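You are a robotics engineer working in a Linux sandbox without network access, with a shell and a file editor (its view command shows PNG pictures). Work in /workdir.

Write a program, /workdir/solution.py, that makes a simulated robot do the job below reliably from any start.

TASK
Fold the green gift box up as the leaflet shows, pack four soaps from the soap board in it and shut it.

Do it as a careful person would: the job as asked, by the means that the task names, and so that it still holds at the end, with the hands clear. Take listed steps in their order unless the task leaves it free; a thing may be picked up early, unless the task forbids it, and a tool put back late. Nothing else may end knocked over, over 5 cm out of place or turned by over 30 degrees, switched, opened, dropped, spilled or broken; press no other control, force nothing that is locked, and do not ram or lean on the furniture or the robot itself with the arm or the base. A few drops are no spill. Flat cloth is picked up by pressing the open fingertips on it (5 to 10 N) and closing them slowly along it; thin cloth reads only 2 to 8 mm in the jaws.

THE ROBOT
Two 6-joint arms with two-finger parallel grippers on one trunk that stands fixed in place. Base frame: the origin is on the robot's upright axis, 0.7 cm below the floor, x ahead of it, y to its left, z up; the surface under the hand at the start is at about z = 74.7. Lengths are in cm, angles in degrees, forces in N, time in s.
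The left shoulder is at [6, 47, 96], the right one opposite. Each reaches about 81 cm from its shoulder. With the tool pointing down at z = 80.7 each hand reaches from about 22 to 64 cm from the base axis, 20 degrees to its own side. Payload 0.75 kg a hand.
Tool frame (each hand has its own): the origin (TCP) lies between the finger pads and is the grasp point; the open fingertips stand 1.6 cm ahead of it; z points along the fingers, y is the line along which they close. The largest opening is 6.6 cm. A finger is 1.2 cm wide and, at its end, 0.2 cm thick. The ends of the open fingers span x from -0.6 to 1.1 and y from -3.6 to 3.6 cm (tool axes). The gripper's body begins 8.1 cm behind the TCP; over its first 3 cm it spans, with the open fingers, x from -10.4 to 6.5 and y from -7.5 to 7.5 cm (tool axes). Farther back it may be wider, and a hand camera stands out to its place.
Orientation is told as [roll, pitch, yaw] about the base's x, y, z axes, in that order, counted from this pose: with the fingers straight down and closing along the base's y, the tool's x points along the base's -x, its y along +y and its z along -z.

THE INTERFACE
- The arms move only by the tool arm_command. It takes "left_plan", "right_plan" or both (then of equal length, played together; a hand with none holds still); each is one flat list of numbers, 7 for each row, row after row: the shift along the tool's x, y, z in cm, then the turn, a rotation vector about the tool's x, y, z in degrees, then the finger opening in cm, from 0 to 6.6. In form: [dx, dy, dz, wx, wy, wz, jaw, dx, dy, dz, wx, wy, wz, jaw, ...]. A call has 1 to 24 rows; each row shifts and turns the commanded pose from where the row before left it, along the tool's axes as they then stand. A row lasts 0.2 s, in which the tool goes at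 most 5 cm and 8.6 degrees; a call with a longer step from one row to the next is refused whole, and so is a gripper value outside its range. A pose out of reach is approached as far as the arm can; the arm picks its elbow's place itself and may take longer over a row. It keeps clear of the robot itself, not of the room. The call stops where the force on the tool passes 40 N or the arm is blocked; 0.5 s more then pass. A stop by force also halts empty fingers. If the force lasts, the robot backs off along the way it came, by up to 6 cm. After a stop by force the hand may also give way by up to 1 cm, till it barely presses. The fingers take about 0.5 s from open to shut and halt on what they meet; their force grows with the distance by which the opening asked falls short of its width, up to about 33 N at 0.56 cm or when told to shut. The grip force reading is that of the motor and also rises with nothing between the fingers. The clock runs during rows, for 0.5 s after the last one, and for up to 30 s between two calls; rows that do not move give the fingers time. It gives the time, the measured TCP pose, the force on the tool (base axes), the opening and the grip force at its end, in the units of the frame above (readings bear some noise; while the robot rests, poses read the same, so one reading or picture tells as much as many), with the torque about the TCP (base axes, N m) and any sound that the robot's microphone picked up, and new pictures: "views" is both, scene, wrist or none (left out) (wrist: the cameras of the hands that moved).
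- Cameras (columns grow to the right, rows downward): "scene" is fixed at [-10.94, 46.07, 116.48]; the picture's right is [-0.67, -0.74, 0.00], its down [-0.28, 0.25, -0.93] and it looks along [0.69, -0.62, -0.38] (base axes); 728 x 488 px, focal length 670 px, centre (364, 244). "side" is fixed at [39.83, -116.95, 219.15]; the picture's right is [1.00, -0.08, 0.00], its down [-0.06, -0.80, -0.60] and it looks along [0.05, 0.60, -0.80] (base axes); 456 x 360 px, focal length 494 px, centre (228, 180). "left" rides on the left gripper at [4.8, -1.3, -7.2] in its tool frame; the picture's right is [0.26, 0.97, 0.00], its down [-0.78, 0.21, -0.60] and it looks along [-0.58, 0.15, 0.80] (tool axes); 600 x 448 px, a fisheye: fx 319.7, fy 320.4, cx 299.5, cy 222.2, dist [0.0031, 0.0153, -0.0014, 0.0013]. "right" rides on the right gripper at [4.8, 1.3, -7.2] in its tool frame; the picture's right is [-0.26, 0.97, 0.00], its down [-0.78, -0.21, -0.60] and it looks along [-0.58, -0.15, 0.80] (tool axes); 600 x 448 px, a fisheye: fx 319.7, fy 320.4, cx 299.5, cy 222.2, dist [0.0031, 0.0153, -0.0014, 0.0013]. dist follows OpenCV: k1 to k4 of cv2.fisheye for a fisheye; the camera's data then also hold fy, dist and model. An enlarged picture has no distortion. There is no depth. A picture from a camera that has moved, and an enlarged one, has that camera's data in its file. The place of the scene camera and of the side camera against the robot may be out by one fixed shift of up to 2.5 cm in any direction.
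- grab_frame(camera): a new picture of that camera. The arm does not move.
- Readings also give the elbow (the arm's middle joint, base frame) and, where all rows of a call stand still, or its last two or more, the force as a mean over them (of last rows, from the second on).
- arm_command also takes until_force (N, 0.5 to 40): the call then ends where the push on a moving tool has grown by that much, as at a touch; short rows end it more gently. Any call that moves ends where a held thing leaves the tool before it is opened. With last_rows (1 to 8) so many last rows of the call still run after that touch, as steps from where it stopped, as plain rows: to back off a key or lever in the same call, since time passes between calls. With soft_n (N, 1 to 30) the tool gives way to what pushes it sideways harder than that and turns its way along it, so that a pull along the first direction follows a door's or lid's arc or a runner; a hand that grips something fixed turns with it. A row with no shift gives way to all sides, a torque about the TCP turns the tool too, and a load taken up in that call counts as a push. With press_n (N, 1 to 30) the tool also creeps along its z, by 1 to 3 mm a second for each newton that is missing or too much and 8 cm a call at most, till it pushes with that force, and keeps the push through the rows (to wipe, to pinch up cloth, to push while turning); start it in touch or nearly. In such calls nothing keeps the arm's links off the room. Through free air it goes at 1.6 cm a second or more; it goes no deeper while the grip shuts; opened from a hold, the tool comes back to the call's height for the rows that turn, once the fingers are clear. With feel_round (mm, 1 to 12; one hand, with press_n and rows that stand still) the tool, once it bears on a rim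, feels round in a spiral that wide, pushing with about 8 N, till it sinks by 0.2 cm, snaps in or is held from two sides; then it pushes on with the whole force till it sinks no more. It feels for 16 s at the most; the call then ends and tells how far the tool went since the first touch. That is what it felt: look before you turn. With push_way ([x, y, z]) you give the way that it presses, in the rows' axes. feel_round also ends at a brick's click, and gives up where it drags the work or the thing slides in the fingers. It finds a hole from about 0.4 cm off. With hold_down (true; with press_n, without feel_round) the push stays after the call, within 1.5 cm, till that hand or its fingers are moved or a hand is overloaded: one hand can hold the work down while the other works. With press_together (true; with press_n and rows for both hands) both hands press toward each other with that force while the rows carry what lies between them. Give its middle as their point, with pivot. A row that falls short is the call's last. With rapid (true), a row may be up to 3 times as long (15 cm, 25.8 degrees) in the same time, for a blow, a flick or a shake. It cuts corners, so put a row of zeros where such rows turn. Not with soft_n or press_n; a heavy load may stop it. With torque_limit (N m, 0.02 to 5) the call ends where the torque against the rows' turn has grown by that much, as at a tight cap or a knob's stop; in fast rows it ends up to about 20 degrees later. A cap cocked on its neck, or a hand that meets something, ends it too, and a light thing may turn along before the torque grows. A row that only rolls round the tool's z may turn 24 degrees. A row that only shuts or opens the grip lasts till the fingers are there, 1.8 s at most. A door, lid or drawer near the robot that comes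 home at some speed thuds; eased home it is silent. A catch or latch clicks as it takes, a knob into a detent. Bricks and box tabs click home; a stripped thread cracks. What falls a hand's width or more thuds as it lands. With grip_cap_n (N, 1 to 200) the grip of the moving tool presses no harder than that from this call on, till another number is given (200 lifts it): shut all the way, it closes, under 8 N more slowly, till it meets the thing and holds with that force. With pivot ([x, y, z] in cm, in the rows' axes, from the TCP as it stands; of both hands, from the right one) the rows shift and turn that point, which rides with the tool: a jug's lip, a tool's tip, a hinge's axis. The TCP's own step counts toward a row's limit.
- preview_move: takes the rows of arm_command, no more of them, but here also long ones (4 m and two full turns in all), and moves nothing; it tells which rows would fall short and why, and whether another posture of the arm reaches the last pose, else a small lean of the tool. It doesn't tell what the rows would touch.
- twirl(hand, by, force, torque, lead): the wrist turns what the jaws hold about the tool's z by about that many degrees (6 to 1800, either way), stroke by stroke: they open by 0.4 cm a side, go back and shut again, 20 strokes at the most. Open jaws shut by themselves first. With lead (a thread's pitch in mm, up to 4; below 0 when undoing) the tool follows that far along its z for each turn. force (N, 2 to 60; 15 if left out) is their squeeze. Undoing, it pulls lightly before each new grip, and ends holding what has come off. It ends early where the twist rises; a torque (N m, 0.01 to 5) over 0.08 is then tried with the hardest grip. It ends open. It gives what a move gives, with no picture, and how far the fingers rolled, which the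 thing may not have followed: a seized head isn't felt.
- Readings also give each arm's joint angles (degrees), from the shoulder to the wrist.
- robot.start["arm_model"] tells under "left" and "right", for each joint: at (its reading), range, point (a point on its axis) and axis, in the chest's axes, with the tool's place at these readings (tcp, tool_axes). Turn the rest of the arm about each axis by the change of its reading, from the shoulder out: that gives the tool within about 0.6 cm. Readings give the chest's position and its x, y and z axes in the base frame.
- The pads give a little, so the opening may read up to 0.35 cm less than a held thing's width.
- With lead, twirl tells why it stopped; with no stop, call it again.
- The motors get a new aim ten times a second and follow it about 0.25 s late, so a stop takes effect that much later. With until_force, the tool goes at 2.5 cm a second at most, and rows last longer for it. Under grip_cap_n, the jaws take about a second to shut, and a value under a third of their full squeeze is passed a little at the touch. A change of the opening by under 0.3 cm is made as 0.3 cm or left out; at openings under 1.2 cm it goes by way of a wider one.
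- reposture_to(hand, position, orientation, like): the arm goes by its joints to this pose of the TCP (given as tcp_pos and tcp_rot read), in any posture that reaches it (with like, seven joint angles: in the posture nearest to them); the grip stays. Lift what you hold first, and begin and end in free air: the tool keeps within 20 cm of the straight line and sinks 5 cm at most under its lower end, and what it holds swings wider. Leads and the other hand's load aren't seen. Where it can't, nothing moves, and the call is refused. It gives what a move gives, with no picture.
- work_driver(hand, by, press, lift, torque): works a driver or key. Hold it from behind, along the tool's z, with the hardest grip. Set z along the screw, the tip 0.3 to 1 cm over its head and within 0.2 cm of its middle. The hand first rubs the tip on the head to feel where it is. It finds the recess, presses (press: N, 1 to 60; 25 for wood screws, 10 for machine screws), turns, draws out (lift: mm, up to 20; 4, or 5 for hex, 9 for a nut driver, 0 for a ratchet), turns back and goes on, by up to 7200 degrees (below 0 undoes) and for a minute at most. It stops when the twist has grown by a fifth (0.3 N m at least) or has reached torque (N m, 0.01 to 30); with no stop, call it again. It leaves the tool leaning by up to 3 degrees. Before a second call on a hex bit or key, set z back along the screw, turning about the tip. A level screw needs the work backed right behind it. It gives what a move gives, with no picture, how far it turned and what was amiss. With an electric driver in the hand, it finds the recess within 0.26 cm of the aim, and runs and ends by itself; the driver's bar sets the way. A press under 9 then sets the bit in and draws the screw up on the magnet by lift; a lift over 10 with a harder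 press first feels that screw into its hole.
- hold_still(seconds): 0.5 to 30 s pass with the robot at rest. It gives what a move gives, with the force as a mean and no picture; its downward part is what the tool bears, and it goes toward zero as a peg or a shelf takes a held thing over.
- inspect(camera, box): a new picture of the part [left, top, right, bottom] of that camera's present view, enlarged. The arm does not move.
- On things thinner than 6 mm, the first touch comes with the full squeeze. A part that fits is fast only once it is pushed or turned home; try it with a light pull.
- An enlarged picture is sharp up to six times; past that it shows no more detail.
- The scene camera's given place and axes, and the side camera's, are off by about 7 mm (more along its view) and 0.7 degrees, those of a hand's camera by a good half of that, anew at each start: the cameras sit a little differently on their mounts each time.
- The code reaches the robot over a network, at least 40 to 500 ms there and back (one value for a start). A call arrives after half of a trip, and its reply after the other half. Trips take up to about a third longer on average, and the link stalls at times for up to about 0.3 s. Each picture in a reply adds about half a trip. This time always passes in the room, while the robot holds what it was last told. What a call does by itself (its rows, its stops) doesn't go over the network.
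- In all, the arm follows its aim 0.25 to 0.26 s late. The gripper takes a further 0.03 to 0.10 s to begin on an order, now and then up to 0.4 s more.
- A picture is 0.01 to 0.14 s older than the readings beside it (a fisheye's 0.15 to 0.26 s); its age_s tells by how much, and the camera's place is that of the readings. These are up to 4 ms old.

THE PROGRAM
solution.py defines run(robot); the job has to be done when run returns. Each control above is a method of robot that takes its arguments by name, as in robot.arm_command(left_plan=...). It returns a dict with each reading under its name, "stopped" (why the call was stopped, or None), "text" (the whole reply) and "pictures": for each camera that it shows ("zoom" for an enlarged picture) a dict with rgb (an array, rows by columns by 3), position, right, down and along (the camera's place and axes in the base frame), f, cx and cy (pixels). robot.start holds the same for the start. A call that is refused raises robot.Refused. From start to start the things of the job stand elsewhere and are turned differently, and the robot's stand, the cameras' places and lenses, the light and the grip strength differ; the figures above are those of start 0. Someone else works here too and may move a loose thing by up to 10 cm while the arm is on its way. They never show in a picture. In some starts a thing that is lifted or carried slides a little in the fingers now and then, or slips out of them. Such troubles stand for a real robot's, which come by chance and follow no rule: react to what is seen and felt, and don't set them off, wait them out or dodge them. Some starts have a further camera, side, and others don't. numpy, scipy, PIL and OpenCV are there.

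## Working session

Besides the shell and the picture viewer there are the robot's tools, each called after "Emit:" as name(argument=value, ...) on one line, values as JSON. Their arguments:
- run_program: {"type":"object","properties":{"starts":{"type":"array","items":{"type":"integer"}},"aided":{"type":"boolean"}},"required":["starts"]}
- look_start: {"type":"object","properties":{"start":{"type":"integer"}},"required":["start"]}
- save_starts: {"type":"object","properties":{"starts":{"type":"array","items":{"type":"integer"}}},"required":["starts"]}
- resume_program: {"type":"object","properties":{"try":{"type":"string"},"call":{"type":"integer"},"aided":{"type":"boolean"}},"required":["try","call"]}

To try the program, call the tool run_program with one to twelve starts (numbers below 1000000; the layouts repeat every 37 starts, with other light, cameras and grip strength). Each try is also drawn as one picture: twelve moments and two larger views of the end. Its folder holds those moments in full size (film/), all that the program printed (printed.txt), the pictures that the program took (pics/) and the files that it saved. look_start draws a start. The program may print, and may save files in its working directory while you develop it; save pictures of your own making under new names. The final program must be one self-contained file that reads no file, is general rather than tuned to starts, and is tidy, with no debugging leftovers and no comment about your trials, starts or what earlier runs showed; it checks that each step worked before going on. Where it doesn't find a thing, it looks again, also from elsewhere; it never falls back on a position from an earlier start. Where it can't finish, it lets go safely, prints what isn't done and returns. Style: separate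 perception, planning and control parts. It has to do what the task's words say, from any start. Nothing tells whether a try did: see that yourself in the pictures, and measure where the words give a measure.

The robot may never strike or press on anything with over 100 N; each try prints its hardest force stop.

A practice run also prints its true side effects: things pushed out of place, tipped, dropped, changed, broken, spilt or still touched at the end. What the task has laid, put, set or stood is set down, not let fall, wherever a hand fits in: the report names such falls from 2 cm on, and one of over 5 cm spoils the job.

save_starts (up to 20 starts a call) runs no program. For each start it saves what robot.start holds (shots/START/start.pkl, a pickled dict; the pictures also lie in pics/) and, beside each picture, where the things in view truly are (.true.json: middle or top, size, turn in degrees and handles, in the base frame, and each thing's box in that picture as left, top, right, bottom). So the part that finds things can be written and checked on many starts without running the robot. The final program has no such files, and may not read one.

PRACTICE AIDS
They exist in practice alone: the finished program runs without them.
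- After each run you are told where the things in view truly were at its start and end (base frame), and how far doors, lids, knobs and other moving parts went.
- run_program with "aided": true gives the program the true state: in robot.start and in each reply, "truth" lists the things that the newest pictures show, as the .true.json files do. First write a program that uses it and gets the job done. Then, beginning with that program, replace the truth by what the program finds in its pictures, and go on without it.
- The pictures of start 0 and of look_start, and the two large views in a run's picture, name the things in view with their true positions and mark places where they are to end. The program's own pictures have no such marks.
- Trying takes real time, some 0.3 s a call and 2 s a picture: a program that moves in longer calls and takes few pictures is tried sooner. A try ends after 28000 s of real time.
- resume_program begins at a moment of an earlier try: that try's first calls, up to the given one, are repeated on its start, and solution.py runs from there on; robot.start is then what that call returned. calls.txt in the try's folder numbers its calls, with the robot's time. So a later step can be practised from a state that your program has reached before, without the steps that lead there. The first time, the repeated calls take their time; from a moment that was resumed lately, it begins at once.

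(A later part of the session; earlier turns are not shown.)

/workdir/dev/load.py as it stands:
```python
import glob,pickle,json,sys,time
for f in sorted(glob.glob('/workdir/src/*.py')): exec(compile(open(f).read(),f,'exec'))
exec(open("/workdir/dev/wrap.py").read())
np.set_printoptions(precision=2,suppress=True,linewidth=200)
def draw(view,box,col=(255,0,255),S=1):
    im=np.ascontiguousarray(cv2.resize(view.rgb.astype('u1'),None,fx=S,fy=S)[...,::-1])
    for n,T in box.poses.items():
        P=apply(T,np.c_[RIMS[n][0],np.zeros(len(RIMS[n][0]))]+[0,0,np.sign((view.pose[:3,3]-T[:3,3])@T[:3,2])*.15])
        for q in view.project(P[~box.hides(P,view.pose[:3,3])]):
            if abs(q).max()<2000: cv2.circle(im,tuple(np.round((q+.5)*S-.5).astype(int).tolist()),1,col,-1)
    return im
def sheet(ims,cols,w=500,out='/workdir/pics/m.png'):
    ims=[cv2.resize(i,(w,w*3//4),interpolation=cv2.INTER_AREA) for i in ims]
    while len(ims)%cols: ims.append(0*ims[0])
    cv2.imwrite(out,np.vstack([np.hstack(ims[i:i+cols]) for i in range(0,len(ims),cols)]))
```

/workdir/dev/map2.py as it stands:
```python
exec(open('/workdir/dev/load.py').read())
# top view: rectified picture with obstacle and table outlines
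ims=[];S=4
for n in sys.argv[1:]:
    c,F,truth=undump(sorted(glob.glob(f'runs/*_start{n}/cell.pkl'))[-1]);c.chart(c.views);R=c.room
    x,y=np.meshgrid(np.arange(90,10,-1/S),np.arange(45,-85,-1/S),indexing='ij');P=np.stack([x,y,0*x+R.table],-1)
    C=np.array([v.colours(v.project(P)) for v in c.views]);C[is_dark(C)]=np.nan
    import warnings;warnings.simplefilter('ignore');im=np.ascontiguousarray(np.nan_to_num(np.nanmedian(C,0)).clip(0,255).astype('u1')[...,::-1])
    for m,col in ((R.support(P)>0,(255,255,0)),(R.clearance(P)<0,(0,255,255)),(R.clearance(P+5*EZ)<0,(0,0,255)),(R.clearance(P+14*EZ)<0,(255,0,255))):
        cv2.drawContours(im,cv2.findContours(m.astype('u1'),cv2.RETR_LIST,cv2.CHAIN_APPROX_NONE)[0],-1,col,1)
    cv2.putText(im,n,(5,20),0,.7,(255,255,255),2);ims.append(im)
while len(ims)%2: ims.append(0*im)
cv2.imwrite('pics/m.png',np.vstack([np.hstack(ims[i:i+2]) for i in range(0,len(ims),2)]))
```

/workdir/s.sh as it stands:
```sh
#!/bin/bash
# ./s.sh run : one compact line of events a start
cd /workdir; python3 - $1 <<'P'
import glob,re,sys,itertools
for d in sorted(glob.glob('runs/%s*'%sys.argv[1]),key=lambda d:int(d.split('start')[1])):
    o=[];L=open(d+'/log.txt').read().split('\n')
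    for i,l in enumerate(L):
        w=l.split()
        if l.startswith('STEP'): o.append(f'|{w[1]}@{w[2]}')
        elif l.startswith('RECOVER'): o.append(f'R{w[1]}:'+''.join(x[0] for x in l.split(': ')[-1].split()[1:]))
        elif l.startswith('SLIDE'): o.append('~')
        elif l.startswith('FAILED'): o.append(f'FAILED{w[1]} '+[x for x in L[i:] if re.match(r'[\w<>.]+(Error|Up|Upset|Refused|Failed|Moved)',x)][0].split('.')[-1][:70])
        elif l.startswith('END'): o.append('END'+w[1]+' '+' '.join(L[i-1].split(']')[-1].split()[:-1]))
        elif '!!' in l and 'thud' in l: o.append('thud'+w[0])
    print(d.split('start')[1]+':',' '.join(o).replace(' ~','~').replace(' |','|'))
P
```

Emit:
run_program(starts=[78,89,76,77,79,82,84,85,86,87,88,90], aided=true)

```text
start 78: the program ran to its end; ended at 2703 s after 1125 calls; force stops 0; side effects: none; picture: runs/096_start78/film.png
truly, at the start (base frame, cm): green gift box middle [42.7, -7.5, 73.5], turned 177.0 degrees; soap middle [38.5, 33.1, 75.1], turned -148.0 degrees; green gift box inside top [42.7, -7.6, 73.6], turned 177.0 degrees; soap middle [47.3, 20.7, 75.1], turned -147.0 degrees; soap middle [42.3, 26.4, 75.1], turned -144.0 degrees; soap middle [33.5, 38.8, 75.1], turned -143.0 degrees; green gift box right side middle [30.3, -6.8, 73.5], turned to 0.0 degrees (shut 90.0, open 0.0); green gift box right front ear middle [30.9, 4.0, 73.5], turned to -0.0 degrees (shut 90.0, open 0.0); green gift box right back ear middle [29.7, -17.5, 73.5], turned to 0.0 degrees (shut 90.0, open 0.0); green gift box front wall middle [43.3, 3.4, 73.5], turned to -0.0 degrees (shut 90.0, open 0.0); green gift box back wall middle [42.0, -18.4, 73.5], turned to -0.0 degrees (shut 90.0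, open 0.0); soap board middle [40.4, 29.7, 73.7], turned -145.0 degrees; green gift box wall top middle [43.5, 6.5, 73.5], turned to -0.0 degrees (shut 90.0, open 0.0); green gift box inner wall middle [43.7, 9.6, 73.5], turned to -0.0 degrees (shut 90.0, open 0.0); green gift box right lid wing middle [30.1, -28.5, 73.5], turned to 0.0 degrees (shut 90.0, open 0.0); green gift box lid middle [41.4, -28.8, 73.5], turned to 0.0 degrees (shut 90.0, open 0.0)
truly, at the end (base frame, cm): green gift box inside top [39.5, -13.4, 73.6], turned 167.0 degrees; soap board middle [40.4, 29.7, 73.7], turned -145.0 degrees; green gift box back wall middle [37.7, -21.2, 76.2], turned to 87.8 degrees (shut 90.0, open 0.0); green gift box lid middle [39.4, -13.9, 78.8], turned to 93.6 degrees (shut 90.0, open 0.0)
truly, parts that move: green gift box right side turns from 90 (shut) to 0 (open) degrees: 0 at the start, 0 to 148.3 on the way, 89.6 at the end; green gift box right front ear turns from 90 (shut) to 0 (open) degrees: -0 at the start, -27.8 to 141.9 on the way, 89.6 at the end; green gift box right back ear turns from 90 (shut) to 0 (open) degrees: 0 at the start, -28.1 to 150 on the way, 89.5 at the end; green gift box front wall turns from 90 (shut) to 0 (open) degrees: -0 at the start, -2 to 90.5 on the way, 89.5 at the end; green gift box back wall turns from 90 (shut) to 0 (open) degrees: -0 at the start, -1.6 to 90.4 on the way, 87.8 at the end; green gift box wall top turns from 90 (shut) to 0 (open) degrees: -0 at the start, -0.1 to 86 on the way, 85.2 at the end; green gift box inner wall turns from 90 (shut) to 0 (open) degrees: -0 at the start, -0 to 127.7 on the way, 94 at the end; green gift box right lid wing turns from 90 (shut) to 0 (open) degrees: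 0 at the start, 0 to 153.2 on the way, 89.8 at the end

start 89: the program ran to its end; ended at 2886 s after 1383 calls; force stops 0; side effects: none; picture: runs/096_start89/film.png
truly, at the start (base frame, cm): green gift box middle [56.1, -18.6, 73.2], turned -108.0 degrees; soap middle [41.9, 16.9, 74.8], turned 130.0 degrees; green gift box inside top [56.3, -18.7, 73.3], turned -108.0 degrees; soap middle [35.9, 12.2, 74.8], turned 134.0 degrees; soap middle [46.9, 22.7, 74.8], turned 135.0 degrees; soap middle [30.9, 6.4, 74.8], turned 131.0 degrees; green gift box inner wall middle [39.9, -13.5, 73.2], turned to -0.0 degrees (shut 90.0, open 0.0); green gift box wall top middle [42.7, -14.4, 73.2], turned to -0.0 degrees (shut 90.0, open 0.0); green gift box front wall middle [45.7, -15.3, 73.2], turned to -0.0 degrees (shut 90.0, open 0.0); soap board middle [38.9, 14.5, 73.4], turned 133.0 degrees; green gift box right front ear middle [42.1, -27.2, 73.2], turned to -0.0 degrees (shut 90.0, open 0.0); green gift box left front ear middle [49.6, -3.6, 73.2], turned to -0.0 degrees (shut 90.0, open 0.0); green gift box right side middle [52.3, -30.5, 73.2], turned to 0.0 degrees (shut 90.0, open 0.0); green gift box left side middle [59.9, -6.8, 73.2], turned to 0.0 degrees (shut 90.0, open 0.0)
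truly, at the end (base frame, cm): green gift box middle [49.2, -14.0, 73.2], turned -170.0 degrees; orange towel middle [59.3, 43.0, 75.7], its own corners [[70.5, 36.8, 73.2], [55.3, 40.9, 73.4], [60.0, 48.7, 76.8], [66.9, 39.2, 77.3]], 17% lying open; green gift box right lid wing middle [40.5, -16.0, 76.3], turned to 96.9 degrees (shut 90.0, open 0.0); green gift box back wall middle [50.6, -22.2, 75.9], turned to 87.9 degrees (shut 90.0, open 0.0); green gift box right side middle [39.7, -15.7, 75.9], turned to 89.7 degrees (shut 90.0, open 0.0)
truly, parts that move: green gift box inner wall turns from 90 (shut) to 0 (open) degrees: -0 at the start, -0 to 128.3 on the way, 101.5 at the end; green gift box wall top turns from 90 (shut) to 0 (open) degrees: -0 at the start, -2 to 81.1 on the way, 77.6 at the end; green gift box front wall turns from 90 (shut) to 0 (open) degrees: -0 at the start, -1.4 to 90.5 on the way, 89.6 at the end; green gift box right front ear turns from 90 (shut) to 0 (open) degrees: -0 at the start, -30.3 to 138.7 on the way, 89.6 at the end; green gift box left front ear turns from 90 (shut) to 0 (open) degrees: -0 at the start, -26 to 141.2 on the way, 89.6 at the end; green gift box right side turns from 90 (shut) to 0 (open) degrees: 0 at the start, 0 to 149 on the way, 89.7 at the end; green gift box left side turns from 90 (shut) to 0 (open) degrees: 0 at the start, 0 to 147.4 on the way, 89.7 at the end; green gift box right back ear turns from 90 (shut) to 0 (open) degrees: 0 at the start, -30.7 to 148.7 on the way, 90 at the end

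start 76: the program ran to its end; ended at 2439 s after 1179 calls; force stops 0; side effects: none; picture: runs/096_start76/film.png
truly, at the start (base frame, cm): green gift box middle [47.7, -25.2, 74.7], turned 161.0 degrees; soap middle [46.4, 15.9, 76.4], turned -77.0 degrees; green gift box inside top [47.6, -25.4, 74.9], turned 161.0 degrees; soap middle [31.6, 12.7, 76.4], turned -76.0 degrees; soap middle [38.9, 15.1, 76.4], turned -81.0 degrees; soap middle [53.7, 18.3, 76.4], turned -80.0 degrees; green gift box right side middle [36.0, -21.2, 74.7], turned to 0.0 degrees (shut 90.0, open 0.0); soap board middle [42.7, 15.5, 75.0], turned -78.0 degrees; green gift box right back ear middle [32.5, -31.3, 74.7], turned to 0.0 degrees (shut 90.0, open 0.0); green gift box right front ear middle [39.5, -11.0, 74.7], turned to -0.0 degrees (shut 90.0, open 0.0); green gift box back wall middle [44.1, -35.5, 74.7], turned to -0.0 degrees (shut 90.0, open 0.0); green gift box front wall middle [51.3, -14.9, 74.7], turned to -0.0 degrees (shut 90.0, open 0.0); green gift box wall top middle [52.3, -12.0, 74.7], turned to -0.0 degrees (shut 90.0, open 0.0); green gift box right lid wing middle [29.9, -42.0, 74.7], turned to 0.0 degrees (shut 90.0, open 0.0); green gift box inner wall middle [53.2, -9.1, 74.7], turned to -0.0 degrees (shut 90.0, open 0.0); green gift box lid middle [40.8, -45.4, 74.7], turned to 0.0 degrees (shut 90.0, open 0.0)
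truly, at the end (base frame, cm): green gift box inside top [41.4, -7.6, 74.9], turned 153.0 degrees; green gift box back wall middle [37.8, -14.9, 77.5], turned to 87.9 degrees (shut 90.0, open 0.0)
truly, parts that move: green gift box right side turns from 90 (shut) to 0 (open) degrees: 0 at the start, 0 to 153.7 on the way, 89.7 at the end; green gift box right back ear turns from 90 (shut) to 0 (open) degrees: 0 at the start, -47.6 to 148.9 on the way, 89.9 at the end; green gift box right front ear turns from 90 (shut) to 0 (open) degrees: -0 at the start, -47.4 to 142.8 on the way, 89.7 at the end; green gift box back wall turns from 90 (shut) to 0 (open) degrees: -0 at the start, -2.3 to 90.5 on the way, 87.9 at the end; green gift box front wall turns from 90 (shut) to 0 (open) degrees: -0 at the start, -4.7 to 90.5 on the way, 89.6 at the end; green gift box wall top turns from 90 (shut) to 0 (open) degrees: -0 at the start, -0.1 to 80.5 on the way, 76.7 at the end; green gift box right lid wing turns from 90 (shut) to 0 (open) degrees: 0 at the start, 0 to 165.2 on the way, 98.2 at the end; green gift box inner wall turns from 90 (shut) to 0 (open) degrees: -0 at the start, -0 to 124.5 on the way, 102.3 at the end

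start 77: the program ran to its end; ended at 2377 s after 1111 calls; force stops 0; side effects: none; picture: runs/096_start77/film.png
truly, at the start (base frame, cm): green gift box middle [31.9, -10.5, 73.4], turned 166.0 degrees; soap middle [37.2, 21.3, 75.1], turned 23.0 degrees; green gift box inside top [31.8, -10.7, 73.6], turned 166.0 degrees; soap middle [41.3, 14.9, 75.1], turned 28.0 degrees; soap middle [30.5, 35.0, 75.1], turned 24.0 degrees; soap middle [34.6, 28.5, 75.1], turned 27.0 degrees; green gift box front wall middle [34.6, 0.1, 73.4], turned to -0.0 degrees (shut 90.0, open 0.0); green gift box right front ear middle [22.5, 2.9, 73.4], turned to -0.0 degrees (shut 90.0, open 0.0); green gift box wall top middle [35.3, 3.1, 73.4], turned to -0.0 degrees (shut 90.0, open 0.0); soap board middle [35.9, 24.9, 73.7], turned 26.0 degrees; green gift box inner wall middle [36.1, 6.0, 73.4], turned to -0.0 degrees (shut 90.0, open 0.0); green gift box right side middle [19.8, -7.5, 73.4], turned to 0.0 degrees (shut 90.0, open 0.0); green gift box left front ear middle [46.5, -3.1, 73.4], turned to -0.0 degrees (shut 90.0, open 0.0); orange towel middle [70.8, 28.2, 75.9], its own corners [[75.6, 16.4, 73.4], [66.4, 29.1, 73.6], [75.0, 32.2, 77.0], [74.4, 20.5, 77.5]], 17% lying open; green gift box left side middle [43.9, -13.6, 73.4], turned to 0.0 degrees (shut 90.0, open 0.0); green gift box back wall middle [29.2, -21.1, 73.4], turned to -0.0 degrees (shut 90.0, open 0.0)
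truly, at the end (base frame, cm): green gift box middle [40.4, -13.4, 73.4], turned 174.0 degrees; green gift box inside top [40.4, -13.6, 73.6], turned 174.0 degrees; soap board middle [35.9, 24.9, 73.7], turned 26.0 degrees; green gift box right back ear middle [32.9, -20.6, 76.2], turned to 89.5 degrees (shut 90.0, open 0.0); green gift box back wall middle [39.6, -21.6, 76.2], turned to 87.9 degrees (shut 90.0, open 0.0); green gift box lid middle [40.3, -14.1, 78.6], turned to 94.3 degrees (shut 90.0, open 0.0); green gift box right lid wing middle [31.5, -13.0, 76.5], turned to 97.2 degrees (shut 90.0, open 0.0)
truly, parts that move: green gift box front wall turns from 90 (shut) to 0 (open) degrees: -0 at the start, -3.2 to 90.5 on the way, 89.6 at the end; green gift box right front ear turns from 90 (shut) to 0 (open) degrees: -0 at the start, -30.7 to 142.4 on the way, 89.8 at the end; green gift box wall top turns from 90 (shut) to 0 (open) degrees: -0 at the start, -0.1 to 83 on the way, 80.6 at the end; green gift box inner wall turns from 90 (shut) to 0 (open) degrees: -0 at the start, -0 to 125.6 on the way, 98.5 at the end; green gift box right side turns from 90 (shut) to 0 (open) degrees: 0 at the start, 0 to 149.1 on the way, 89.7 at the end; green gift box left front ear turns from 90 (shut) to 0 (open) degrees: -0 at the start, -32.5 to 143.6 on the way, 89.6 at the end; green gift box left side turns from 90 (shut) to 0 (open) degrees: 0 at the start, 0 to 149.6 on the way, 89.7 at the end; green gift box back wall turns from 90 (shut) to 0 (open) degrees: -0 at the start, -1.7 to 90.5 on the way, 87.9 at the end

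start 79: the program ran to its end; ended at 2432 s after 1102 calls; force stops 0; side effects: none; picture: runs/096_start79/film.png
truly, at the start (base frame, cm): green gift box middle [44.1, -23.9, 74.4], turned 156.0 degrees; soap middle [54.9, 22.3, 76.0], turned 121.0 degrees; green gift box inside top [44.0, -24.1, 74.5], turned 156.0 degrees; soap middle [41.7, 14.9, 76.0], turned 120.0 degrees; soap middle [35.4, 10.4, 76.0], turned 117.0 degrees; soap middle [48.7, 17.9, 76.0], turned 116.0 degrees; soap board middle [45.2, 16.4, 74.6], turned 119.0 degrees; green gift box right side middle [32.7, -18.8, 74.4], turned to 0.0 degrees (shut 90.0, open 0.0); green gift box right front ear middle [37.2, -9.0, 74.4], turned to -0.0 degrees (shut 90.0, open 0.0); green gift box right back ear middle [28.4, -28.7, 74.4], turned to 0.0 degrees (shut 90.0, open 0.0); green gift box front wall middle [48.5, -13.9, 74.4], turned to -0.0 degrees (shut 90.0, open 0.0); green gift box back wall middle [39.6, -33.9, 74.4], turned to -0.0 degrees (shut 90.0, open 0.0); green gift box wall top middle [49.8, -11.1, 74.4], turned to -0.0 degrees (shut 90.0, open 0.0); green gift box inner wall middle [51.0, -8.3, 74.4], turned to -0.0 degrees (shut 90.0, open 0.0); green gift box left side middle [55.4, -29.0, 74.4], turned to -0.0 degrees (shut 90.0, open 0.0); green gift box left front ear middle [59.8, -19.1, 74.4], turned to -0.0 degrees (shut 90.0, open 0.0)
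truly, at the end (base frame, cm): green gift box inside top [38.0, -15.1, 74.5], turned 164.0 degrees; green gift box back wall middle [35.8, -22.9, 77.1], turned to 87.8 degrees (shut 90.0, open 0.0); green gift box lid middle [37.9, -15.6, 79.6], turned to 94.2 degrees (shut 90.0, open 0.0); green gift box left lid wing middle [46.6, -17.9, 77.5], turned to 96.3 degrees (shut 90.0, open 0.0); green gift box left side middle [47.4, -17.7, 77.1], turned to 89.6 degrees (shut 90.0, open 0.0); green gift box right lid wing middle [29.2, -12.8, 77.5], turned to 90.9 degrees (shut 90.0, open 0.0); green gift box right side middle [28.8, -12.2, 77.1], turned to 89.6 degrees (shut 90.0, open 0.0)
truly, parts that move: green gift box right side turns from 90 (shut) to 0 (open) degrees: 0 at the start, 0 to 150.3 on the way, 89.6 at the end; green gift box right front ear turns from 90 (shut) to 0 (open) degrees: -0 at the start, -35 to 140.7 on the way, 89.6 at the end; green gift box right back ear turns from 90 (shut) to 0 (open) degrees: 0 at the start, -35.4 to 147.7 on the way, 89.5 at the end; green gift box front wall turns from 90 (shut) to 0 (open) degrees: -0 at the start, -1.8 to 90.5 on the way, 89.6 at the end; green gift box back wall turns from 90 (shut) to 0 (open) degrees: -0 at the start, -1.8 to 90.5 on the way, 87.8 at the end; green gift box wall top turns from 90 (shut) to 0 (open) degrees: -0 at the start, -0.2 to 83.4 on the way, 80.6 at the end; green gift box inner wall turns from 90 (shut) to 0 (open) degrees: -0 at the start, -0 to 125.8 on the way, 98.5 at the end; green gift box left side turns from 90 (shut) to 0 (open) degrees: -0 at the start, -0 to 145.4 on the way, 89.6 at the end

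start 82: the program ran to its end; ended at 2413 s after 1112 calls; force stops 0; side effects: none; picture: runs/096_start82/film.png
truly, at the start (base frame, cm): green gift box middle [42.2, -14.3, 74.3], turned -145.0 degrees; soap middle [46.4, 31.6, 75.9], turned -34.0 degrees; green gift box inside top [42.3, -14.4, 74.4], turned -145.0 degrees; soap middle [50.1, 38.3, 75.9], turned -37.0 degrees; soap middle [37.8, 19.1, 75.9], turned -33.0 degrees; soap middle [41.5, 25.8, 75.9], turned -38.0 degrees; soap board middle [43.9, 28.7, 74.5], turned -35.0 degrees; green gift box right front ear middle [25.8, -12.6, 74.3], turned to -0.0 degrees (shut 90.0, open 0.0); green gift box wall top middle [34.1, -2.8, 74.3], turned to -0.0 degrees (shut 90.0, open 0.0); green gift box front wall middle [35.9, -5.4, 74.3], turned to -0.0 degrees (shut 90.0, open 0.0); green gift box inner wall middle [32.3, -0.4, 74.3], turned to 0.0 degrees (shut 90.0, open 0.0); orange towel middle [69.9, 42.8, 76.8], its own corners [[77.4, 32.4, 74.3], [65.4, 42.5, 74.5], [72.9, 47.7, 77.9], [75.2, 36.1, 78.4]], 17% lying open; green gift box right side middle [32.0, -21.5, 74.3], turned to 0.0 degrees (shut 90.0, open 0.0); green gift box left front ear middle [46.1, 1.6, 74.3], turned to -0.0 degrees (shut 90.0, open 0.0); green gift box left side middle [52.3, -7.1, 74.3], turned to 0.0 degrees (shut 90.0, open 0.0); green gift box right back ear middle [38.2, -30.2, 74.3], turned to 0.0 degrees (shut 90.0, open 0.0)
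truly, at the end (base frame, cm): green gift box middle [37.6, -11.6, 74.3], turned -167.0 degrees; green gift box inside top [37.7, -11.7, 74.4], turned -167.0 degrees; green gift box right back ear middle [32.9, -20.7, 77.0], turned to 89.5 degrees (shut 90.0, open 0.0); soap board middle [43.9, 28.7, 74.5], turned -35.0 degrees; green gift box back wall middle [39.5, -19.6, 77.0], turned to 87.9 degrees (shut 90.0, open 0.0); green gift box right lid wing middle [29.0, -14.0, 77.3], turned to 96.8 degrees (shut 90.0, open 0.0); green gift box right side middle [28.2, -13.7, 77.0], turned to 89.7 degrees (shut 90.0, open 0.0); green gift box lid middle [37.8, -12.3, 79.5], turned to 94.4 degrees (shut 90.0, open 0.0)
truly, parts that move: green gift box right front ear turns from 90 (shut) to 0 (open) degrees: -0 at the start, -28.9 to 149 on the way, 89.6 at the end; green gift box wall top turns from 90 (shut) to 0 (open) degrees: -0 at the start, -0.2 to 81.4 on the way, 77.5 at the end; green gift box front wall turns from 90 (shut) to 0 (open) degrees: -0 at the start, -0.6 to 90.5 on the way, 89.6 at the end; green gift box inner wall turns from 90 (shut) to 0 (open) degrees: 0 at the start, 0 to 126.5 on the way, 101.6 at the end; green gift box right side turns from 90 (shut) to 0 (open) degrees: 0 at the start, 0 to 148.6 on the way, 89.7 at the end; green gift box left front ear turns from 90 (shut) to 0 (open) degrees: -0 at the start, -23.5 to 145.9 on the way, 89.6 at the end; green gift box left side turns from 90 (shut) to 0 (open) degrees: 0 at the start, 0 to 146.5 on the way, 89.7 at the end; green gift box right back ear turns from 90 (shut) to 0 (open) degrees: 0 at the start, -29.3 to 149.9 on the way, 89.5 at the end

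start 84: the program ran to its end; ended at 2317 s after 1050 calls; force stops 0; side effects: none; picture: runs/096_start84/film.png
truly, at the start (base frame, cm): green gift box middle [31.0, -22.9, 73.2], turned 172.0 degrees; soap middle [44.3, 7.9, 74.8], turned 52.0 degrees; green gift box inside top [31.0, -23.0, 73.3], turned 172.0 degrees; soap middle [38.5, 12.9, 74.8], turned 56.0 degrees; soap middle [51.0, 4.3, 74.8], turned 57.0 degrees; soap middle [31.8, 16.6, 74.8], turned 53.0 degrees; green gift box left side middle [43.3, -24.6, 73.2], turned to 0.0 degrees (shut 90.0, open 0.0); soap board middle [41.4, 10.4, 73.4], turned 55.0 degrees; green gift box left front ear middle [44.8, -14.0, 73.2], turned to -0.0 degrees (shut 90.0, open 0.0); green gift box inner wall middle [33.4, -6.0, 73.2], turned to -0.0 degrees (shut 90.0, open 0.0); green gift box front wall middle [32.6, -12.0, 73.2], turned to -0.0 degrees (shut 90.0, open 0.0); green gift box left back ear middle [41.8, -35.3, 73.2], turned to 0.0 degrees (shut 90.0, open 0.0); green gift box wall top middle [33.0, -9.0, 73.2], turned to -0.0 degrees (shut 90.0, open 0.0); green gift box back wall middle [29.5, -33.7, 73.2], turned to -0.0 degrees (shut 90.0, open 0.0); gift box leaflet middle [66.5, -35.1, 86.3], turned -86.0 degrees; green gift box right side middle [18.7, -21.1, 73.2], turned to -0.0 degrees (shut 90.0, open 0.0)
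truly, at the end (base frame, cm): green gift box inside top [34.4, -15.4, 73.3], turned 175.0 degrees; green gift box back wall middle [33.8, -23.5, 75.9], turned to 87.8 degrees (shut 90.0, open 0.0); green gift box lid middle [34.4, -16.0, 78.5], turned to 93.7 degrees (shut 90.0, open 0.0); green gift box right lid wing middle [25.2, -14.9, 76.3], turned to 88.9 degrees (shut 90.0, open 0.0); green gift box right side middle [24.8, -14.5, 75.9], turned to 89.6 degrees (shut 90.0, open 0.0); green gift box left side middle [44.1, -16.0, 75.9], turned to 89.7 degrees (shut 90.0, open 0.0); gift box leaflet middle [66.6, -35.2, 86.3], turned -86.0 degrees
truly, parts that move: green gift box left side turns from 90 (shut) to 0 (open) degrees: 0 at the start, 0 to 151.5 on the way, 89.7 at the end; green gift box left front ear turns from 90 (shut) to 0 (open) degrees: -0 at the start, -39.4 to 141.3 on the way, 89.6 at the end; green gift box inner wall turns from 90 (shut) to 0 (open) degrees: -0 at the start, -0 to 131.1 on the way, 100.2 at the end; green gift box front wall turns from 90 (shut) to 0 (open) degrees: -0 at the start, -2.6 to 90.5 on the way, 89.6 at the end; green gift box left back ear turns from 90 (shut) to 0 (open) degrees: 0 at the start, -39.7 to 146.2 on the way, 90.4 at the end; green gift box wall top turns from 90 (shut) to 0 (open) degrees: -0 at the start, -0.1 to 83.6 on the way, 79 at the end; green gift box back wall turns from 90 (shut) to 0 (open) degrees: -0 at the start, -1.6 to 90.4 on the way, 87.8 at the end; green gift box right side turns from 90 (shut) to 0 (open) degrees: -0 at the start, -0 to 158.4 on the way, 89.6 at the end

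start 85: the program ran to its end; ended at 2954 s after 1351 calls; force stops 0; side effects: none; picture: runs/096_start85/film.png
truly, at the start (base frame, cm): green gift box middle [39.4, -22.2, 73.4], turned 161.0 degrees; soap middle [40.6, 8.6, 75.0], turned 102.0 degrees; green gift box inside top [39.4, -22.4, 73.5], turned 161.0 degrees; soap middle [48.2, 9.3, 75.0], turned 98.0 degrees; soap middle [33.3, 6.4, 75.0], turned 99.0 degrees; soap middle [55.5, 11.6, 75.0], turned 103.0 degrees; soap board middle [44.4, 9.0, 73.6], turned 101.0 degrees; green gift box back wall middle [35.9, -32.5, 73.4], turned to -0.0 degrees (shut 90.0, open 0.0); green gift box left side middle [51.2, -26.3, 73.4], turned to 0.0 degrees (shut 90.0, open 0.0); green gift box left back ear middle [47.6, -36.4, 73.4], turned to 0.0 degrees (shut 90.0, open 0.0); green gift box front wall middle [43.0, -11.9, 73.4], turned to -0.0 degrees (shut 90.0, open 0.0); green gift box right side middle [27.7, -18.2, 73.4], turned to 0.0 degrees (shut 90.0, open 0.0); green gift box left front ear middle [54.7, -16.1, 73.4], turned to -0.0 degrees (shut 90.0, open 0.0); green gift box wall top middle [44.0, -9.0, 73.4], turned to -0.0 degrees (shut 90.0, open 0.0); green gift box right back ear middle [24.2, -28.3, 73.4], turned to 0.0 degrees (shut 90.0, open 0.0); green gift box right front ear middle [31.2, -8.0, 73.4], turned to -0.0 degrees (shut 90.0, open 0.0)
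truly, at the end (base frame, cm): green gift box inside top [31.4, -20.5, 73.5], turned 173.0 degrees; green gift box back wall middle [30.4, -28.6, 76.1], turned to 87.8 degrees (shut 90.0, open 0.0); green gift box lid middle [31.3, -21.1, 78.6], turned to 93.8 degrees (shut 90.0, open 0.0); green gift box right lid wing middle [22.2, -19.7, 76.5], turned to 90.6 degrees (shut 90.0, open 0.0); green gift box left side middle [41.0, -21.5, 76.1], turned to 89.6 degrees (shut 90.0, open 0.0); green gift box right side middle [21.8, -19.2, 76.1], turned to 89.6 degrees (shut 90.0, open 0.0); green gift box wall top middle [32.3, -12.6, 78.9], turned to 87.9 degrees (shut 90.0, open 0.0); green gift box lid flap middle [32.2, -13.4, 76.1], turned to 86.0 degrees (shut 90.0, open 0.0); green gift box inner wall middle [32.3, -12.9, 76.2], turned to 91.3 degrees (shut 90.0, open 0.0)
truly, parts that move: green gift box back wall turns from 90 (shut) to 0 (open) degrees: -0 at the start, -1.7 to 90.5 on the way, 87.8 at the end; green gift box left side turns from 90 (shut) to 0 (open) degrees: 0 at the start, 0 to 140.1 on the way, 89.6 at the end; green gift box left back ear turns from 90 (shut) to 0 (open) degrees: 0 at the start, -8.4 to 146.7 on the way, 89.7 at the end; green gift box front wall turns from 90 (shut) to 0 (open) degrees: -0 at the start, -1.4 to 90.5 on the way, 89.5 at the end; green gift box right side turns from 90 (shut) to 0 (open) degrees: 0 at the start, 0 to 144.3 on the way, 89.6 at the end; green gift box left front ear turns from 90 (shut) to 0 (open) degrees: -0 at the start, -8.2 to 137.2 on the way, 89.6 at the end; green gift box wall top turns from 90 (shut) to 0 (open) degrees: -0 at the start, -0.2 to 90.1 on the way, 87.9 at the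 end; green gift box right back ear turns from 90 (shut) to 0 (open) degrees: 0 at the start, -18.3 to 148.5 on the way, 89.5 at the end

start 86: the program ran to its end; ended at 2471 s after 1046 calls; force stops 0; side effects: none; picture: runs/096_start86/film.png
truly, at the start (base frame, cm): green gift box middle [42.4, -22.9, 74.0], turned -178.0 degrees; soap middle [56.6, 24.9, 75.6], turned 139.0 degrees; green gift box inside top [42.4, -23.1, 74.1], turned -178.0 degrees; soap middle [52.0, 18.8, 75.6], turned 134.0 degrees; soap middle [46.2, 13.8, 75.6], turned 138.0 degrees; soap middle [41.7, 7.6, 75.6], turned 135.0 degrees; green gift box right front ear middle [29.7, -12.5, 74.0], turned to -0.0 degrees (shut 90.0, open 0.0); green gift box front wall middle [42.1, -12.0, 74.0], turned to -0.0 degrees (shut 90.0, open 0.0); green gift box right side middle [30.0, -23.2, 74.0], turned to 0.0 degrees (shut 90.0, open 0.0); green gift box wall top middle [42.0, -8.9, 74.0], turned to -0.0 degrees (shut 90.0, open 0.0); green gift box inner wall middle [41.9, -5.8, 74.0], turned to -0.0 degrees (shut 90.0, open 0.0); soap board middle [49.1, 16.3, 74.2], turned 137.0 degrees; green gift box right back ear middle [30.3, -34.0, 74.0], turned to 0.0 degrees (shut 90.0, open 0.0); green gift box left front ear middle [54.5, -11.8, 74.0], turned to -0.0 degrees (shut 90.0, open 0.0); green gift box back wall middle [42.7, -33.8, 74.0], turned to -0.0 degrees (shut 90.0, open 0.0); green gift box left side middle [54.8, -22.6, 74.0], turned to 0.0 degrees (shut 90.0, open 0.0)
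truly, at the end (base frame, cm): green gift box middle [33.5, -15.8, 74.0], turned 172.0 degrees; green gift box inside top [33.5, -15.9, 74.1], turned 172.0 degrees; green gift box back wall middle [32.4, -24.0, 76.7], turned to 87.8 degrees (shut 90.0, open 0.0); green gift box lid middle [33.4, -16.5, 79.3], turned to 93.6 degrees (shut 90.0, open 0.0); green gift box left lid wing middle [42.3, -17.4, 77.2], turned to 97.3 degrees (shut 90.0, open 0.0); green gift box right lid wing middle [24.6, -15.0, 77.2], turned to 97.8 degrees (shut 90.0, open 0.0); green gift box left side middle [43.1, -17.1, 76.7], turned to 89.7 degrees (shut 90.0, open 0.0); green gift box right side middle [23.9, -14.5, 76.7], turned to 89.6 degrees (shut 90.0, open 0.0)
truly, parts that move: green gift box right front ear turns from 90 (shut) to 0 (open) degrees: -0 at the start, -41.1 to 144 on the way, 89.6 at the end; green gift box front wall turns from 90 (shut) to 0 (open) degrees: -0 at the start, -2.2 to 90.5 on the way, 89.6 at the end; green gift box right side turns from 90 (shut) to 0 (open) degrees: 0 at the start, 0 to 151.9 on the way, 89.6 at the end; green gift box wall top turns from 90 (shut) to 0 (open) degrees: -0 at the start, -0.1 to 82.3 on the way, 77.7 at the end; green gift box inner wall turns from 90 (shut) to 0 (open) degrees: -0 at the start, -0 to 131.8 on the way, 101.4 at the end; green gift box right back ear turns from 90 (shut) to 0 (open) degrees: 0 at the start, -41.4 to 149.6 on the way, 89.5 at the end; green gift box left front ear turns from 90 (shut) to 0 (open) degrees: -0 at the start, -27.8 to 142.3 on the way, 89.6 at the end; green gift box back wall turns from 90 (shut) to 0 (open) degrees: -0 at the start, -2.6 to 90.5 on the way, 87.8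 at the end

start 87: the program ran to its end; ended at 2778 s after 1160 calls; force stops 1, the hardest at 40 N; side effects: none; picture: runs/096_start87/film.png
truly, at the start (base frame, cm): green gift box middle [28.4, -14.2, 73.5], turned -167.0 degrees; soap middle [35.9, 16.4, 75.2], turned -164.0 degrees; green gift box inside top [28.5, -14.4, 73.7], turned -167.0 degrees; soap middle [28.3, 37.9, 75.2], turned -160.0 degrees; soap middle [31.3, 30.9, 75.2], turned -165.0 degrees; soap middle [32.8, 23.4, 75.2], turned -161.0 degrees; green gift box left front ear middle [38.2, -1.0, 73.5], turned to -0.0 degrees (shut 90.0, open 0.0); green gift box left side middle [40.6, -11.5, 73.5], turned to 0.0 degrees (shut 90.0, open 0.0); green gift box front wall middle [26.0, -3.6, 73.5], turned to -0.0 degrees (shut 90.0, open 0.0); green gift box wall top middle [25.4, -0.6, 73.5], turned to -0.0 degrees (shut 90.0, open 0.0); green gift box inner wall middle [24.7, 2.4, 73.5], turned to -0.0 degrees (shut 90.0, open 0.0); green gift box left back ear middle [42.9, -22.0, 73.5], turned to 0.0 degrees (shut 90.0, open 0.0); soap board middle [32.1, 27.2, 73.8], turned -162.0 degrees; green gift box back wall middle [30.8, -24.9, 73.5], turned to -0.0 degrees (shut 90.0, open 0.0); green gift box right front ear middle [14.0, -6.5, 73.5], turned to -0.0 degrees (shut 90.0, open 0.0); green gift box right side middle [16.3, -17.0, 73.5], turned to -0.0 degrees (shut 90.0, open 0.0)
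truly, at the end (base frame, cm): green gift box middle [38.8, -14.9, 73.5], turned -168.0 degrees; soap middle [43.2, -17.3, 74.7], turned -168.0 degrees; green gift box inside top [38.8, -15.1, 73.7], turned -168.0 degrees; soap middle [35.0, -19.1, 74.7], turned -168.0 degrees; soap middle [31.3, 30.9, 75.2], turned -165.0 degrees; soap middle [28.3, 37.9, 75.2], turned -160.0 degrees; green gift box lid flap middle [44.0, -39.2, 88.2], turned to 54.6 degrees (shut 90.0, open 0.0); green gift box right lid wing middle [33.9, -34.2, 83.2], turned to 98.9 degrees (shut 90.0, open 0.0); green gift box lid middle [42.7, -33.3, 81.3], turned to -0.3 degrees (shut 90.0, open 0.0); green gift box left lid wing middle [51.2, -30.4, 83.2], turned to 98.5 degrees (shut 90.0, open 0.0); green gift box right back ear middle [33.8, -24.3, 76.4], turned to 84.3 degrees (shut 90.0, open 0.0); soap board middle [32.1, 27.2, 73.8], turned -162.0 degrees; green gift box back wall middle [41.0, -25.1, 75.2], turned to 36.5 degrees (shut 90.0, open 0.0); green gift box right side middle [29.3, -17.0, 76.3], turned to 88.7 degrees (shut 90.0, open 0.0); green gift box left back ear middle [47.0, -21.2, 76.4], turned to 89.5 degrees (shut 90.0, open 0.0)
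truly, parts that move: green gift box left front ear turns from 90 (shut) to 0 (open) degrees: -0 at the start, -27.8 to 145.5 on the way, 89.6 at the end; green gift box left side turns from 90 (shut) to 0 (open) degrees: 0 at the start, 0 to 148.2 on the way, 88.8 at the end; green gift box front wall turns from 90 (shut) to 0 (open) degrees: -0 at the start, -0.6 to 90.5 on the way, 89.5 at the end; green gift box wall top turns from 90 (shut) to 0 (open) degrees: -0 at the start, -0.1 to 81.5 on the way, 81.3 at the end; green gift box inner wall turns from 90 (shut) to 0 (open) degrees: -0 at the start, -0 to 123 on the way, 97.9 at the end; green gift box left back ear turns from 90 (shut) to 0 (open) degrees: 0 at the start, -27.8 to 151.4 on the way, 89.5 at the end; green gift box back wall turns from 90 (shut) to 0 (open) degrees: -0 at the start, -1.7 to 88.5 on the way, 36.5 at the end; green gift box right front ear turns from 90 (shut) to 0 (open) degrees: -0 at the start, -24.8 to 152.3 on the way, 89.6 at the end

start 88: the program ran to its end; ended at 2377 s after 1087 calls; force stops 0; side effects: none; picture: runs/096_start88/film.png
truly, at the start (base frame, cm): green gift box middle [34.1, -13.3, 73.2], turned 170.0 degrees; soap middle [49.2, 18.3, 74.9], turned -103.0 degrees; green gift box inside top [34.1, -13.4, 73.4], turned 170.0 degrees; soap middle [34.5, 21.9, 74.9], turned -102.0 degrees; soap middle [56.8, 17.3, 74.9], turned -106.0 degrees; soap middle [42.0, 20.9, 74.9], turned -107.0 degrees; soap board middle [45.6, 19.6, 73.5], turned -104.0 degrees; green gift box front wall middle [35.9, -2.5, 73.2], turned to -0.0 degrees (shut 90.0, open 0.0); green gift box wall top middle [36.4, 0.5, 73.2], turned to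 -0.0 degrees (shut 90.0, open 0.0); green gift box right side middle [21.9, -11.2, 73.2], turned to 0.0 degrees (shut 90.0, open 0.0); green gift box left side middle [46.4, -15.3, 73.2], turned to 0.0 degrees (shut 90.0, open 0.0); green gift box inner wall middle [36.9, 3.5, 73.2], turned to 0.0 degrees (shut 90.0, open 0.0); green gift box right front ear middle [23.7, -0.6, 73.2], turned to -0.0 degrees (shut 90.0, open 0.0); green gift box back wall middle [32.3, -24.1, 73.2], turned to -0.0 degrees (shut 90.0, open 0.0); green gift box left front ear middle [48.1, -4.7, 73.2], turned to -0.0 degrees (shut 90.0, open 0.0); green gift box right back ear middle [20.1, -21.8, 73.2], turned to 0.0 degrees (shut 90.0, open 0.0)
truly, at the end (base frame, cm): green gift box inside top [37.7, -17.6, 73.4], turned 166.0 degrees; green gift box back wall middle [35.7, -25.4, 76.0], turned to 87.8 degrees (shut 90.0, open 0.0); green gift box lid middle [37.6, -18.1, 78.6], turned to 93.5 degrees (shut 90.0, open 0.0); green gift box right lid wing middle [28.8, -15.5, 76.4], turned to 90.1 degrees (shut 90.0, open 0.0); green gift box right side middle [28.4, -15.0, 76.0], turned to 89.6 degrees (shut 90.0, open 0.0); green gift box left side middle [47.1, -19.9, 76.0], turned to 89.6 degrees (shut 90.0, open 0.0)
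truly, parts that move: green gift box front wall turns from 90 (shut) to 0 (open) degrees: -0 at the start, -1.7 to 90.5 on the way, 89.5 at the end; green gift box wall top turns from 90 (shut) to 0 (open) degrees: -0 at the start, -0.1 to 86 on the way, 85.8 at the end; green gift box right side turns from 90 (shut) to 0 (open) degrees: 0 at the start, 0 to 146.7 on the way, 89.6 at the end; green gift box left side turns from 90 (shut) to 0 (open) degrees: 0 at the start, 0 to 148.3 on the way, 89.6 at the end; green gift box inner wall turns from 90 (shut) to 0 (open) degrees: 0 at the start, 0 to 126.9 on the way, 93.5 at the end; green gift box right front ear turns from 90 (shut) to 0 (open) degrees: -0 at the start, -24.4 to 149.7 on the way, 89.6 at the end; green gift box back wall turns from 90 (shut) to 0 (open) degrees: -0 at the start, -1.7 to 90.5 on the way, 87.8 at the end; green gift box left front ear turns from 90 (shut) to 0 (open) degrees: -0 at the start, -27.8 to 141.6 on the way, 89.6 at the end

start 90: the program ran to its end; ended at 117 s after 58 calls; force stops 0; side effects: none; picture: runs/096_start90/film.png
truly, at the start (base frame, cm): green gift box middle [67.0, -27.8, 75.0], turned -134.0 degrees; soap middle [36.9, 14.0, 76.6], turned -123.0 degrees; green gift box inside top [67.2, -27.9, 75.1], turned -134.0 degrees; soap middle [56.0, 1.5, 76.6], turned -127.0 degrees; soap middle [49.3, 5.2, 76.6], turned -124.0 degrees; soap middle [43.6, 10.3, 76.6], turned -128.0 degrees; green gift box right front ear middle [50.7, -29.2, 75.0], turned to -0.0 degrees (shut 90.0, open 0.0); green gift box inner wall middle [54.8, -15.9, 75.0], turned to -0.0 degrees (shut 90.0, open 0.0); green gift box wall top middle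 [57.0, -18.1, 75.0], turned to -0.0 degrees (shut 90.0, open 0.0); soap board middle [46.4, 7.7, 75.2], turned -125.0 degrees; green gift box front wall middle [59.2, -20.2, 75.0], turned to -0.0 degrees (shut 90.0, open 0.0); green gift box right side middle [58.4, -36.7, 75.0], turned to 0.0 degrees (shut 90.0, open 0.0); green gift box left front ear middle [68.0, -11.4, 75.0], turned to -0.0 degrees (shut 90.0, open 0.0)
truly, at the end (base frame, cm): green gift box middle [67.0, -27.8, 75.0], turned -134.0 degrees; soap middle [36.9, 14.0, 76.6], turned -123.0 degrees; green gift box inside top [67.2, -27.9, 75.1], turned -134.0 degrees; soap middle [56.0, 1.5, 76.6], turned -127.0 degrees; soap middle [49.3, 5.2, 76.6], turned -124.0 degrees; soap middle [43.6, 10.3, 76.6], turned -128.0 degrees; green gift box right front ear middle [50.7, -29.2, 75.0], turned to -0.0 degrees (shut 90.0, open 0.0); green gift box right side middle [58.4, -36.7, 75.0], turned to 0.0 degrees (shut 90.0, open 0.0)
truly, parts that move: green gift box right front ear turns from 90 (shut) to 0 (open) degrees: -0 at the start, -0 to -0 on the way, -0 at the end; green gift box inner wall turns from 90 (shut) to 0 (open) degrees: -0 at the start, -0 to -0 on the way, -0 at the end; green gift box wall top turns from 90 (shut) to 0 (open) degrees: -0 at the start, -0 to -0 on the way, -0 at the end; green gift box front wall turns from 90 (shut) to 0 (open) degrees: -0 at the start, -0 to -0 on the way, -0 at the end; green gift box right side turns from 90 (shut) to 0 (open) degrees: 0 at the start, 0 to 0 on the way, 0 at the end; green gift box left front ear turns from 90 (shut) to 0 (open) degrees: -0 at the start, -0 to -0 on the way, -0 at the end; green gift box left side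 turns from 90 (shut) to 0 (open) degrees: 0 at the start, 0 to 0 on the way, 0 at the end; green gift box back wall turns from 90 (shut) to 0 (open) degrees: -0 at the start, -0 to -0 on the way, -0 at the end
```

```bash
cd /workdir; ./s.sh 096; tail -12 runs/096_start90/log.txt | cut -c1-200; grep -E "SOAPS|CARRY|SLIDE|STEP 1[23]|RECOV" runs/096_start87/log.txt | tail -16 | cut -c1-260; ls -d runs/*start16 runs/*start53
```

```text
76: |0@0|1@79|2@230|3@230~~~|4@455|5@455|6@455|7@455~~|8@527~|9@603|10@663|11@724~|12@798~~|13@864~|14@1093~ END1179 ba=87(88) li=91(94) fl=88(85) w-=90(98) w+=90(97)
77: |0@0|1@78~|2@244|3@244~~|4@393|5@393|6@393|7@393~|8@452~|9@539|10@584|11@629~|12@705|13@747~ R827:sinwisb|14@1043 END1111 ba=88(88) li=88(94) fl=78(86) w-=90(97)
78: |0@0|1@81~|2@250|3@250~|4@391|5@391|6@391|7@391~|8@449|9@527|10@559|11@635~|12@693~|13@751~ R803:binae~|14@1044~ END1125 ba=90(88) li=94(94) fl=72(86)
79: |0@0|1@82|2@234|3@234~~~|4@377|5@377|6@377|7@377|8@424|9@505~|10@564|11@624~|12@684~~|13@787~|14@1022~ END1102 ba=87(88) li=89(94) fl=88(86) w+=90(96)
82: |0@0|1@80~~~|2@272|3@272~~|4@404|5@404|6@404|7@404~|8@463~|9@537|10@583~|11@661~~|12@755~|13@811~|14@1044 END1112 ba=89(88) li=94(94) fl=72(85) w-=90(97)
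84: |0@0|1@79~|2@247|3@247~|4@362|5@362|6@362|7@362|8@408~|9@484|10@530|11@576~|12@652~|13@706~ R839:sinwisb|14@982 END1050 ba=87(88) li=97(94) fl=68(86)
85: |0@0|1@77~|2@272|3@272~~~|4@461|5@461|6@461|7@461~|8@519~|9@620|10@667|11@888~|12@946~|13@1003~ R1089:sinwisb|14@1280 END1351 ba=88(88) li=87(94) fl=65(86)
86: |0@0|1@81~|2@262|3@262~|4@380|5@380|6@380|7@380|8@426~|9@505|10@552|11@615~|12@688~|13@745~|14@977 END1046 ba=87(88) li=90(94) fl=75(86) w-=90(98) w+=90(97)
87: |0@0|1@79~~~~ R278:aws|2@318|3@318~~|4@448|5@448|6@448|7@448|8@509~|9@584|10@644|11@706|12@784~|13@842~ R940:sinwisb FAILED1160 GiveUp: no soap is in sight and within reach
88: |0@0|1@80~~|2@261|3@261~~~|4@406|5@406|6@406|7@406|8@453|9@549|10@594~|11@672~|12@731~|13@787~|14@1018 END1087 ba=88(88) li=89(94) fl=74(86) w+=90(97)
89: |0@0|1@77~~~~~|2@281|3@281~~~~|4@433|5@433|6@433|7@433~~~~~|8@572~|9@663|10@724~~|11@814~|12@887~~|13@957~ R1092:shso R1165:sinwisb|14@1313 END1383 ba=87(88) li=92(94) fl=74(86) w+=90(97)
90: |0@0|1@58~ FAILED58 GiveUp: the hands have no room
FAILED 58 t(*self.cell.prepare(plans(self.cell.box)))
         ~~~~~~~~~~~~~~~~~^^^^^^^^^^^^^^^^^^^^^^
  File "solution.py", line 2492, in <lambda>
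    old = getattr(cls, name); setattr(cls, name, lambda s, *a, **k: f(old, s, *a, **k))
                                                                    ~^^^^^^^^^^^^^^^^^
  File "solution.py", line 2548, in _
    snapshot(); log('PREPARE', SPY.n); return old(s, plans)
                                              ~~~^^^^^^^^^^
  File "solution.py", line 2100, in prepare
    raise GiveUp("the hands have no room")
<run_path>.GiveUp: the hands have no room

SLIDE [ 36.9 -25.9  73.4  11.8] [ 39.9 -15.9  73.4  11.8]
STEP 12 784 raise the back wall [] real 2950
SLIDE [ 38.6 -13.6  73.4  10.9] [38.6 -1.6 73.4 10.9]
STEP 13 842 pack the soaps [] real 3146
SOAPS 890 [ 1.8 17.2  0.6  4.4][-0.  -0.  -0.1] [ 0.2 24.7  0.6  7.2][ 0.  -0.  -0.1] 4s
SLIDE [38.3 -1.  73.4 11.1] [ 39.8 -15.   73.4  11.1]
CARRY 903 left [37. 16. 74. 15.] [30.  0. 73. 90.] {'flip': -1, 'lean': 0}
CARRY 915 right [30. -0. 73. 90.] [ 44. -17.  74.  12.] {'flip': -1, 'lean': -12}
CARRY 934 left [34. 23. 74. 18.] [ 30.   0.  73. -90.] {'flip': 1, 'lean': 0}
RECOVER 940 <run_path>.Upset: a soap is not where it should be
SOAPS 1003 [ 3.8 -3.3  0.1  0.8][-0.1 -0.1 -0.1] [ 3.  33.7  0.6  6.8][ 0.  -0.1 -0.1] 5s
CARRY 1003 left [36. 19. 74. 18.] [30.  0. 73. 90.] {'flip': -1, 'lean': 0}
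CARRY 1016 right [30. -0. 73. 90.] [ 36. -19.  74.  11.] {'flip': 1, 'lean': 0}
SOAPS 1071 [-4.4 -3.2  0.1 -1. ][ 0.1  0.1 -0.1] [ 3.8 -3.3  0.   1.1][-0.  -0.  -0.1] 5s
SOAPS 1116 [-4.5 -3.3  0.1 -1. ][ 0.   0.  -0.1] [ 3.8 -3.3  0.   0. ][-0.  -0.  -0.1] 6s
SOAPS 1160 [-4.4 -3.3  0.1 -0.6][ 0.1  0.1 -0.1] [ 3.7 -3.3  0.1  0.1][-0.2  0.  -0.1] 6s
runs/077_start16ls: cannot access 'runs/*start53': No such file or directory
```

```bash
cd /workdir && cat dev/sv.py; head -5 runs/096_start90/log.txt | cut -c1-250; grep SOAPS runs/096_start87/log.txt | head -3 | cut -c1-200; timeout 300 python3 dev/map2.py 87 90 16
```

```text
exec(open('/workdir/dev/load.py').read())
# python3 dev/sv.py RUN N [view indices] : soap survey views with found (magenta) and true (yellow) soaps
d=glob.glob('/workdir/runs/%s*'%sys.argv[1])[0]
V,box,room,truth=undump(d+'/sv%04d.pkl'%int(sys.argv[2]));S=find_soaps(V,room,box);ims=[]
print('true',[(t['centre'].round(1),t['yaw']) for t in truth]);print('found',[xyy(s.frame).round(1) for s in S])
for k in sys.argv[3:]:
    v=V[int(k)];im=np.ascontiguousarray(v.rgb.astype('u1')[...,::-1])
    for s in S: cv2.polylines(im,[cv2.convexHull(v.project(s.corners()).astype('i4'))],1,(255,0,255))
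    for t in truth: cv2.circle(im,tuple(v.project(t['centre']).astype(int).tolist()),4,(0,255,255),-1)
    ims.append(im)
if ims: sheet(ims,min(3,len(ims)),450)
STEP 0 0 find the blank [] real 0
  1 r at [ 29.7 -45.9 104.6] e [-0.1  0.1  0.3] F [7 1 3] gap 6.61 /6.6 0.1 B=[ 67.  -27.8  45.8]
  2 l at [ 29.4  46.2 105.1] e [-0.4  0.2  0.7] F [ 5 -1  1] gap 6.61 /6.6 0.0 
  3 l at [ 31.9  39.4 103.8] e [ 0.1 -0.4 -0.6] F [-4  3 -3] gap 6.61 /6.6 0.0 
  5 l at [ 31.8  30.  104.5] e [0.1 0.  0.1] F [-4  3 -4] gap 6.61 /6.6 0.1 
SOAPS 30 1s
SOAPS 79 [14.  28.2  0.7  3.3] [12.5 35.7  0.7  5.5] 13s
SOAPS 890 [ 1.8 17.2  0.6  4.4][-0.  -0.  -0.1] [ 0.2 24.7  0.6  7.2][ 0.  -0.  -0.1] 4s
```

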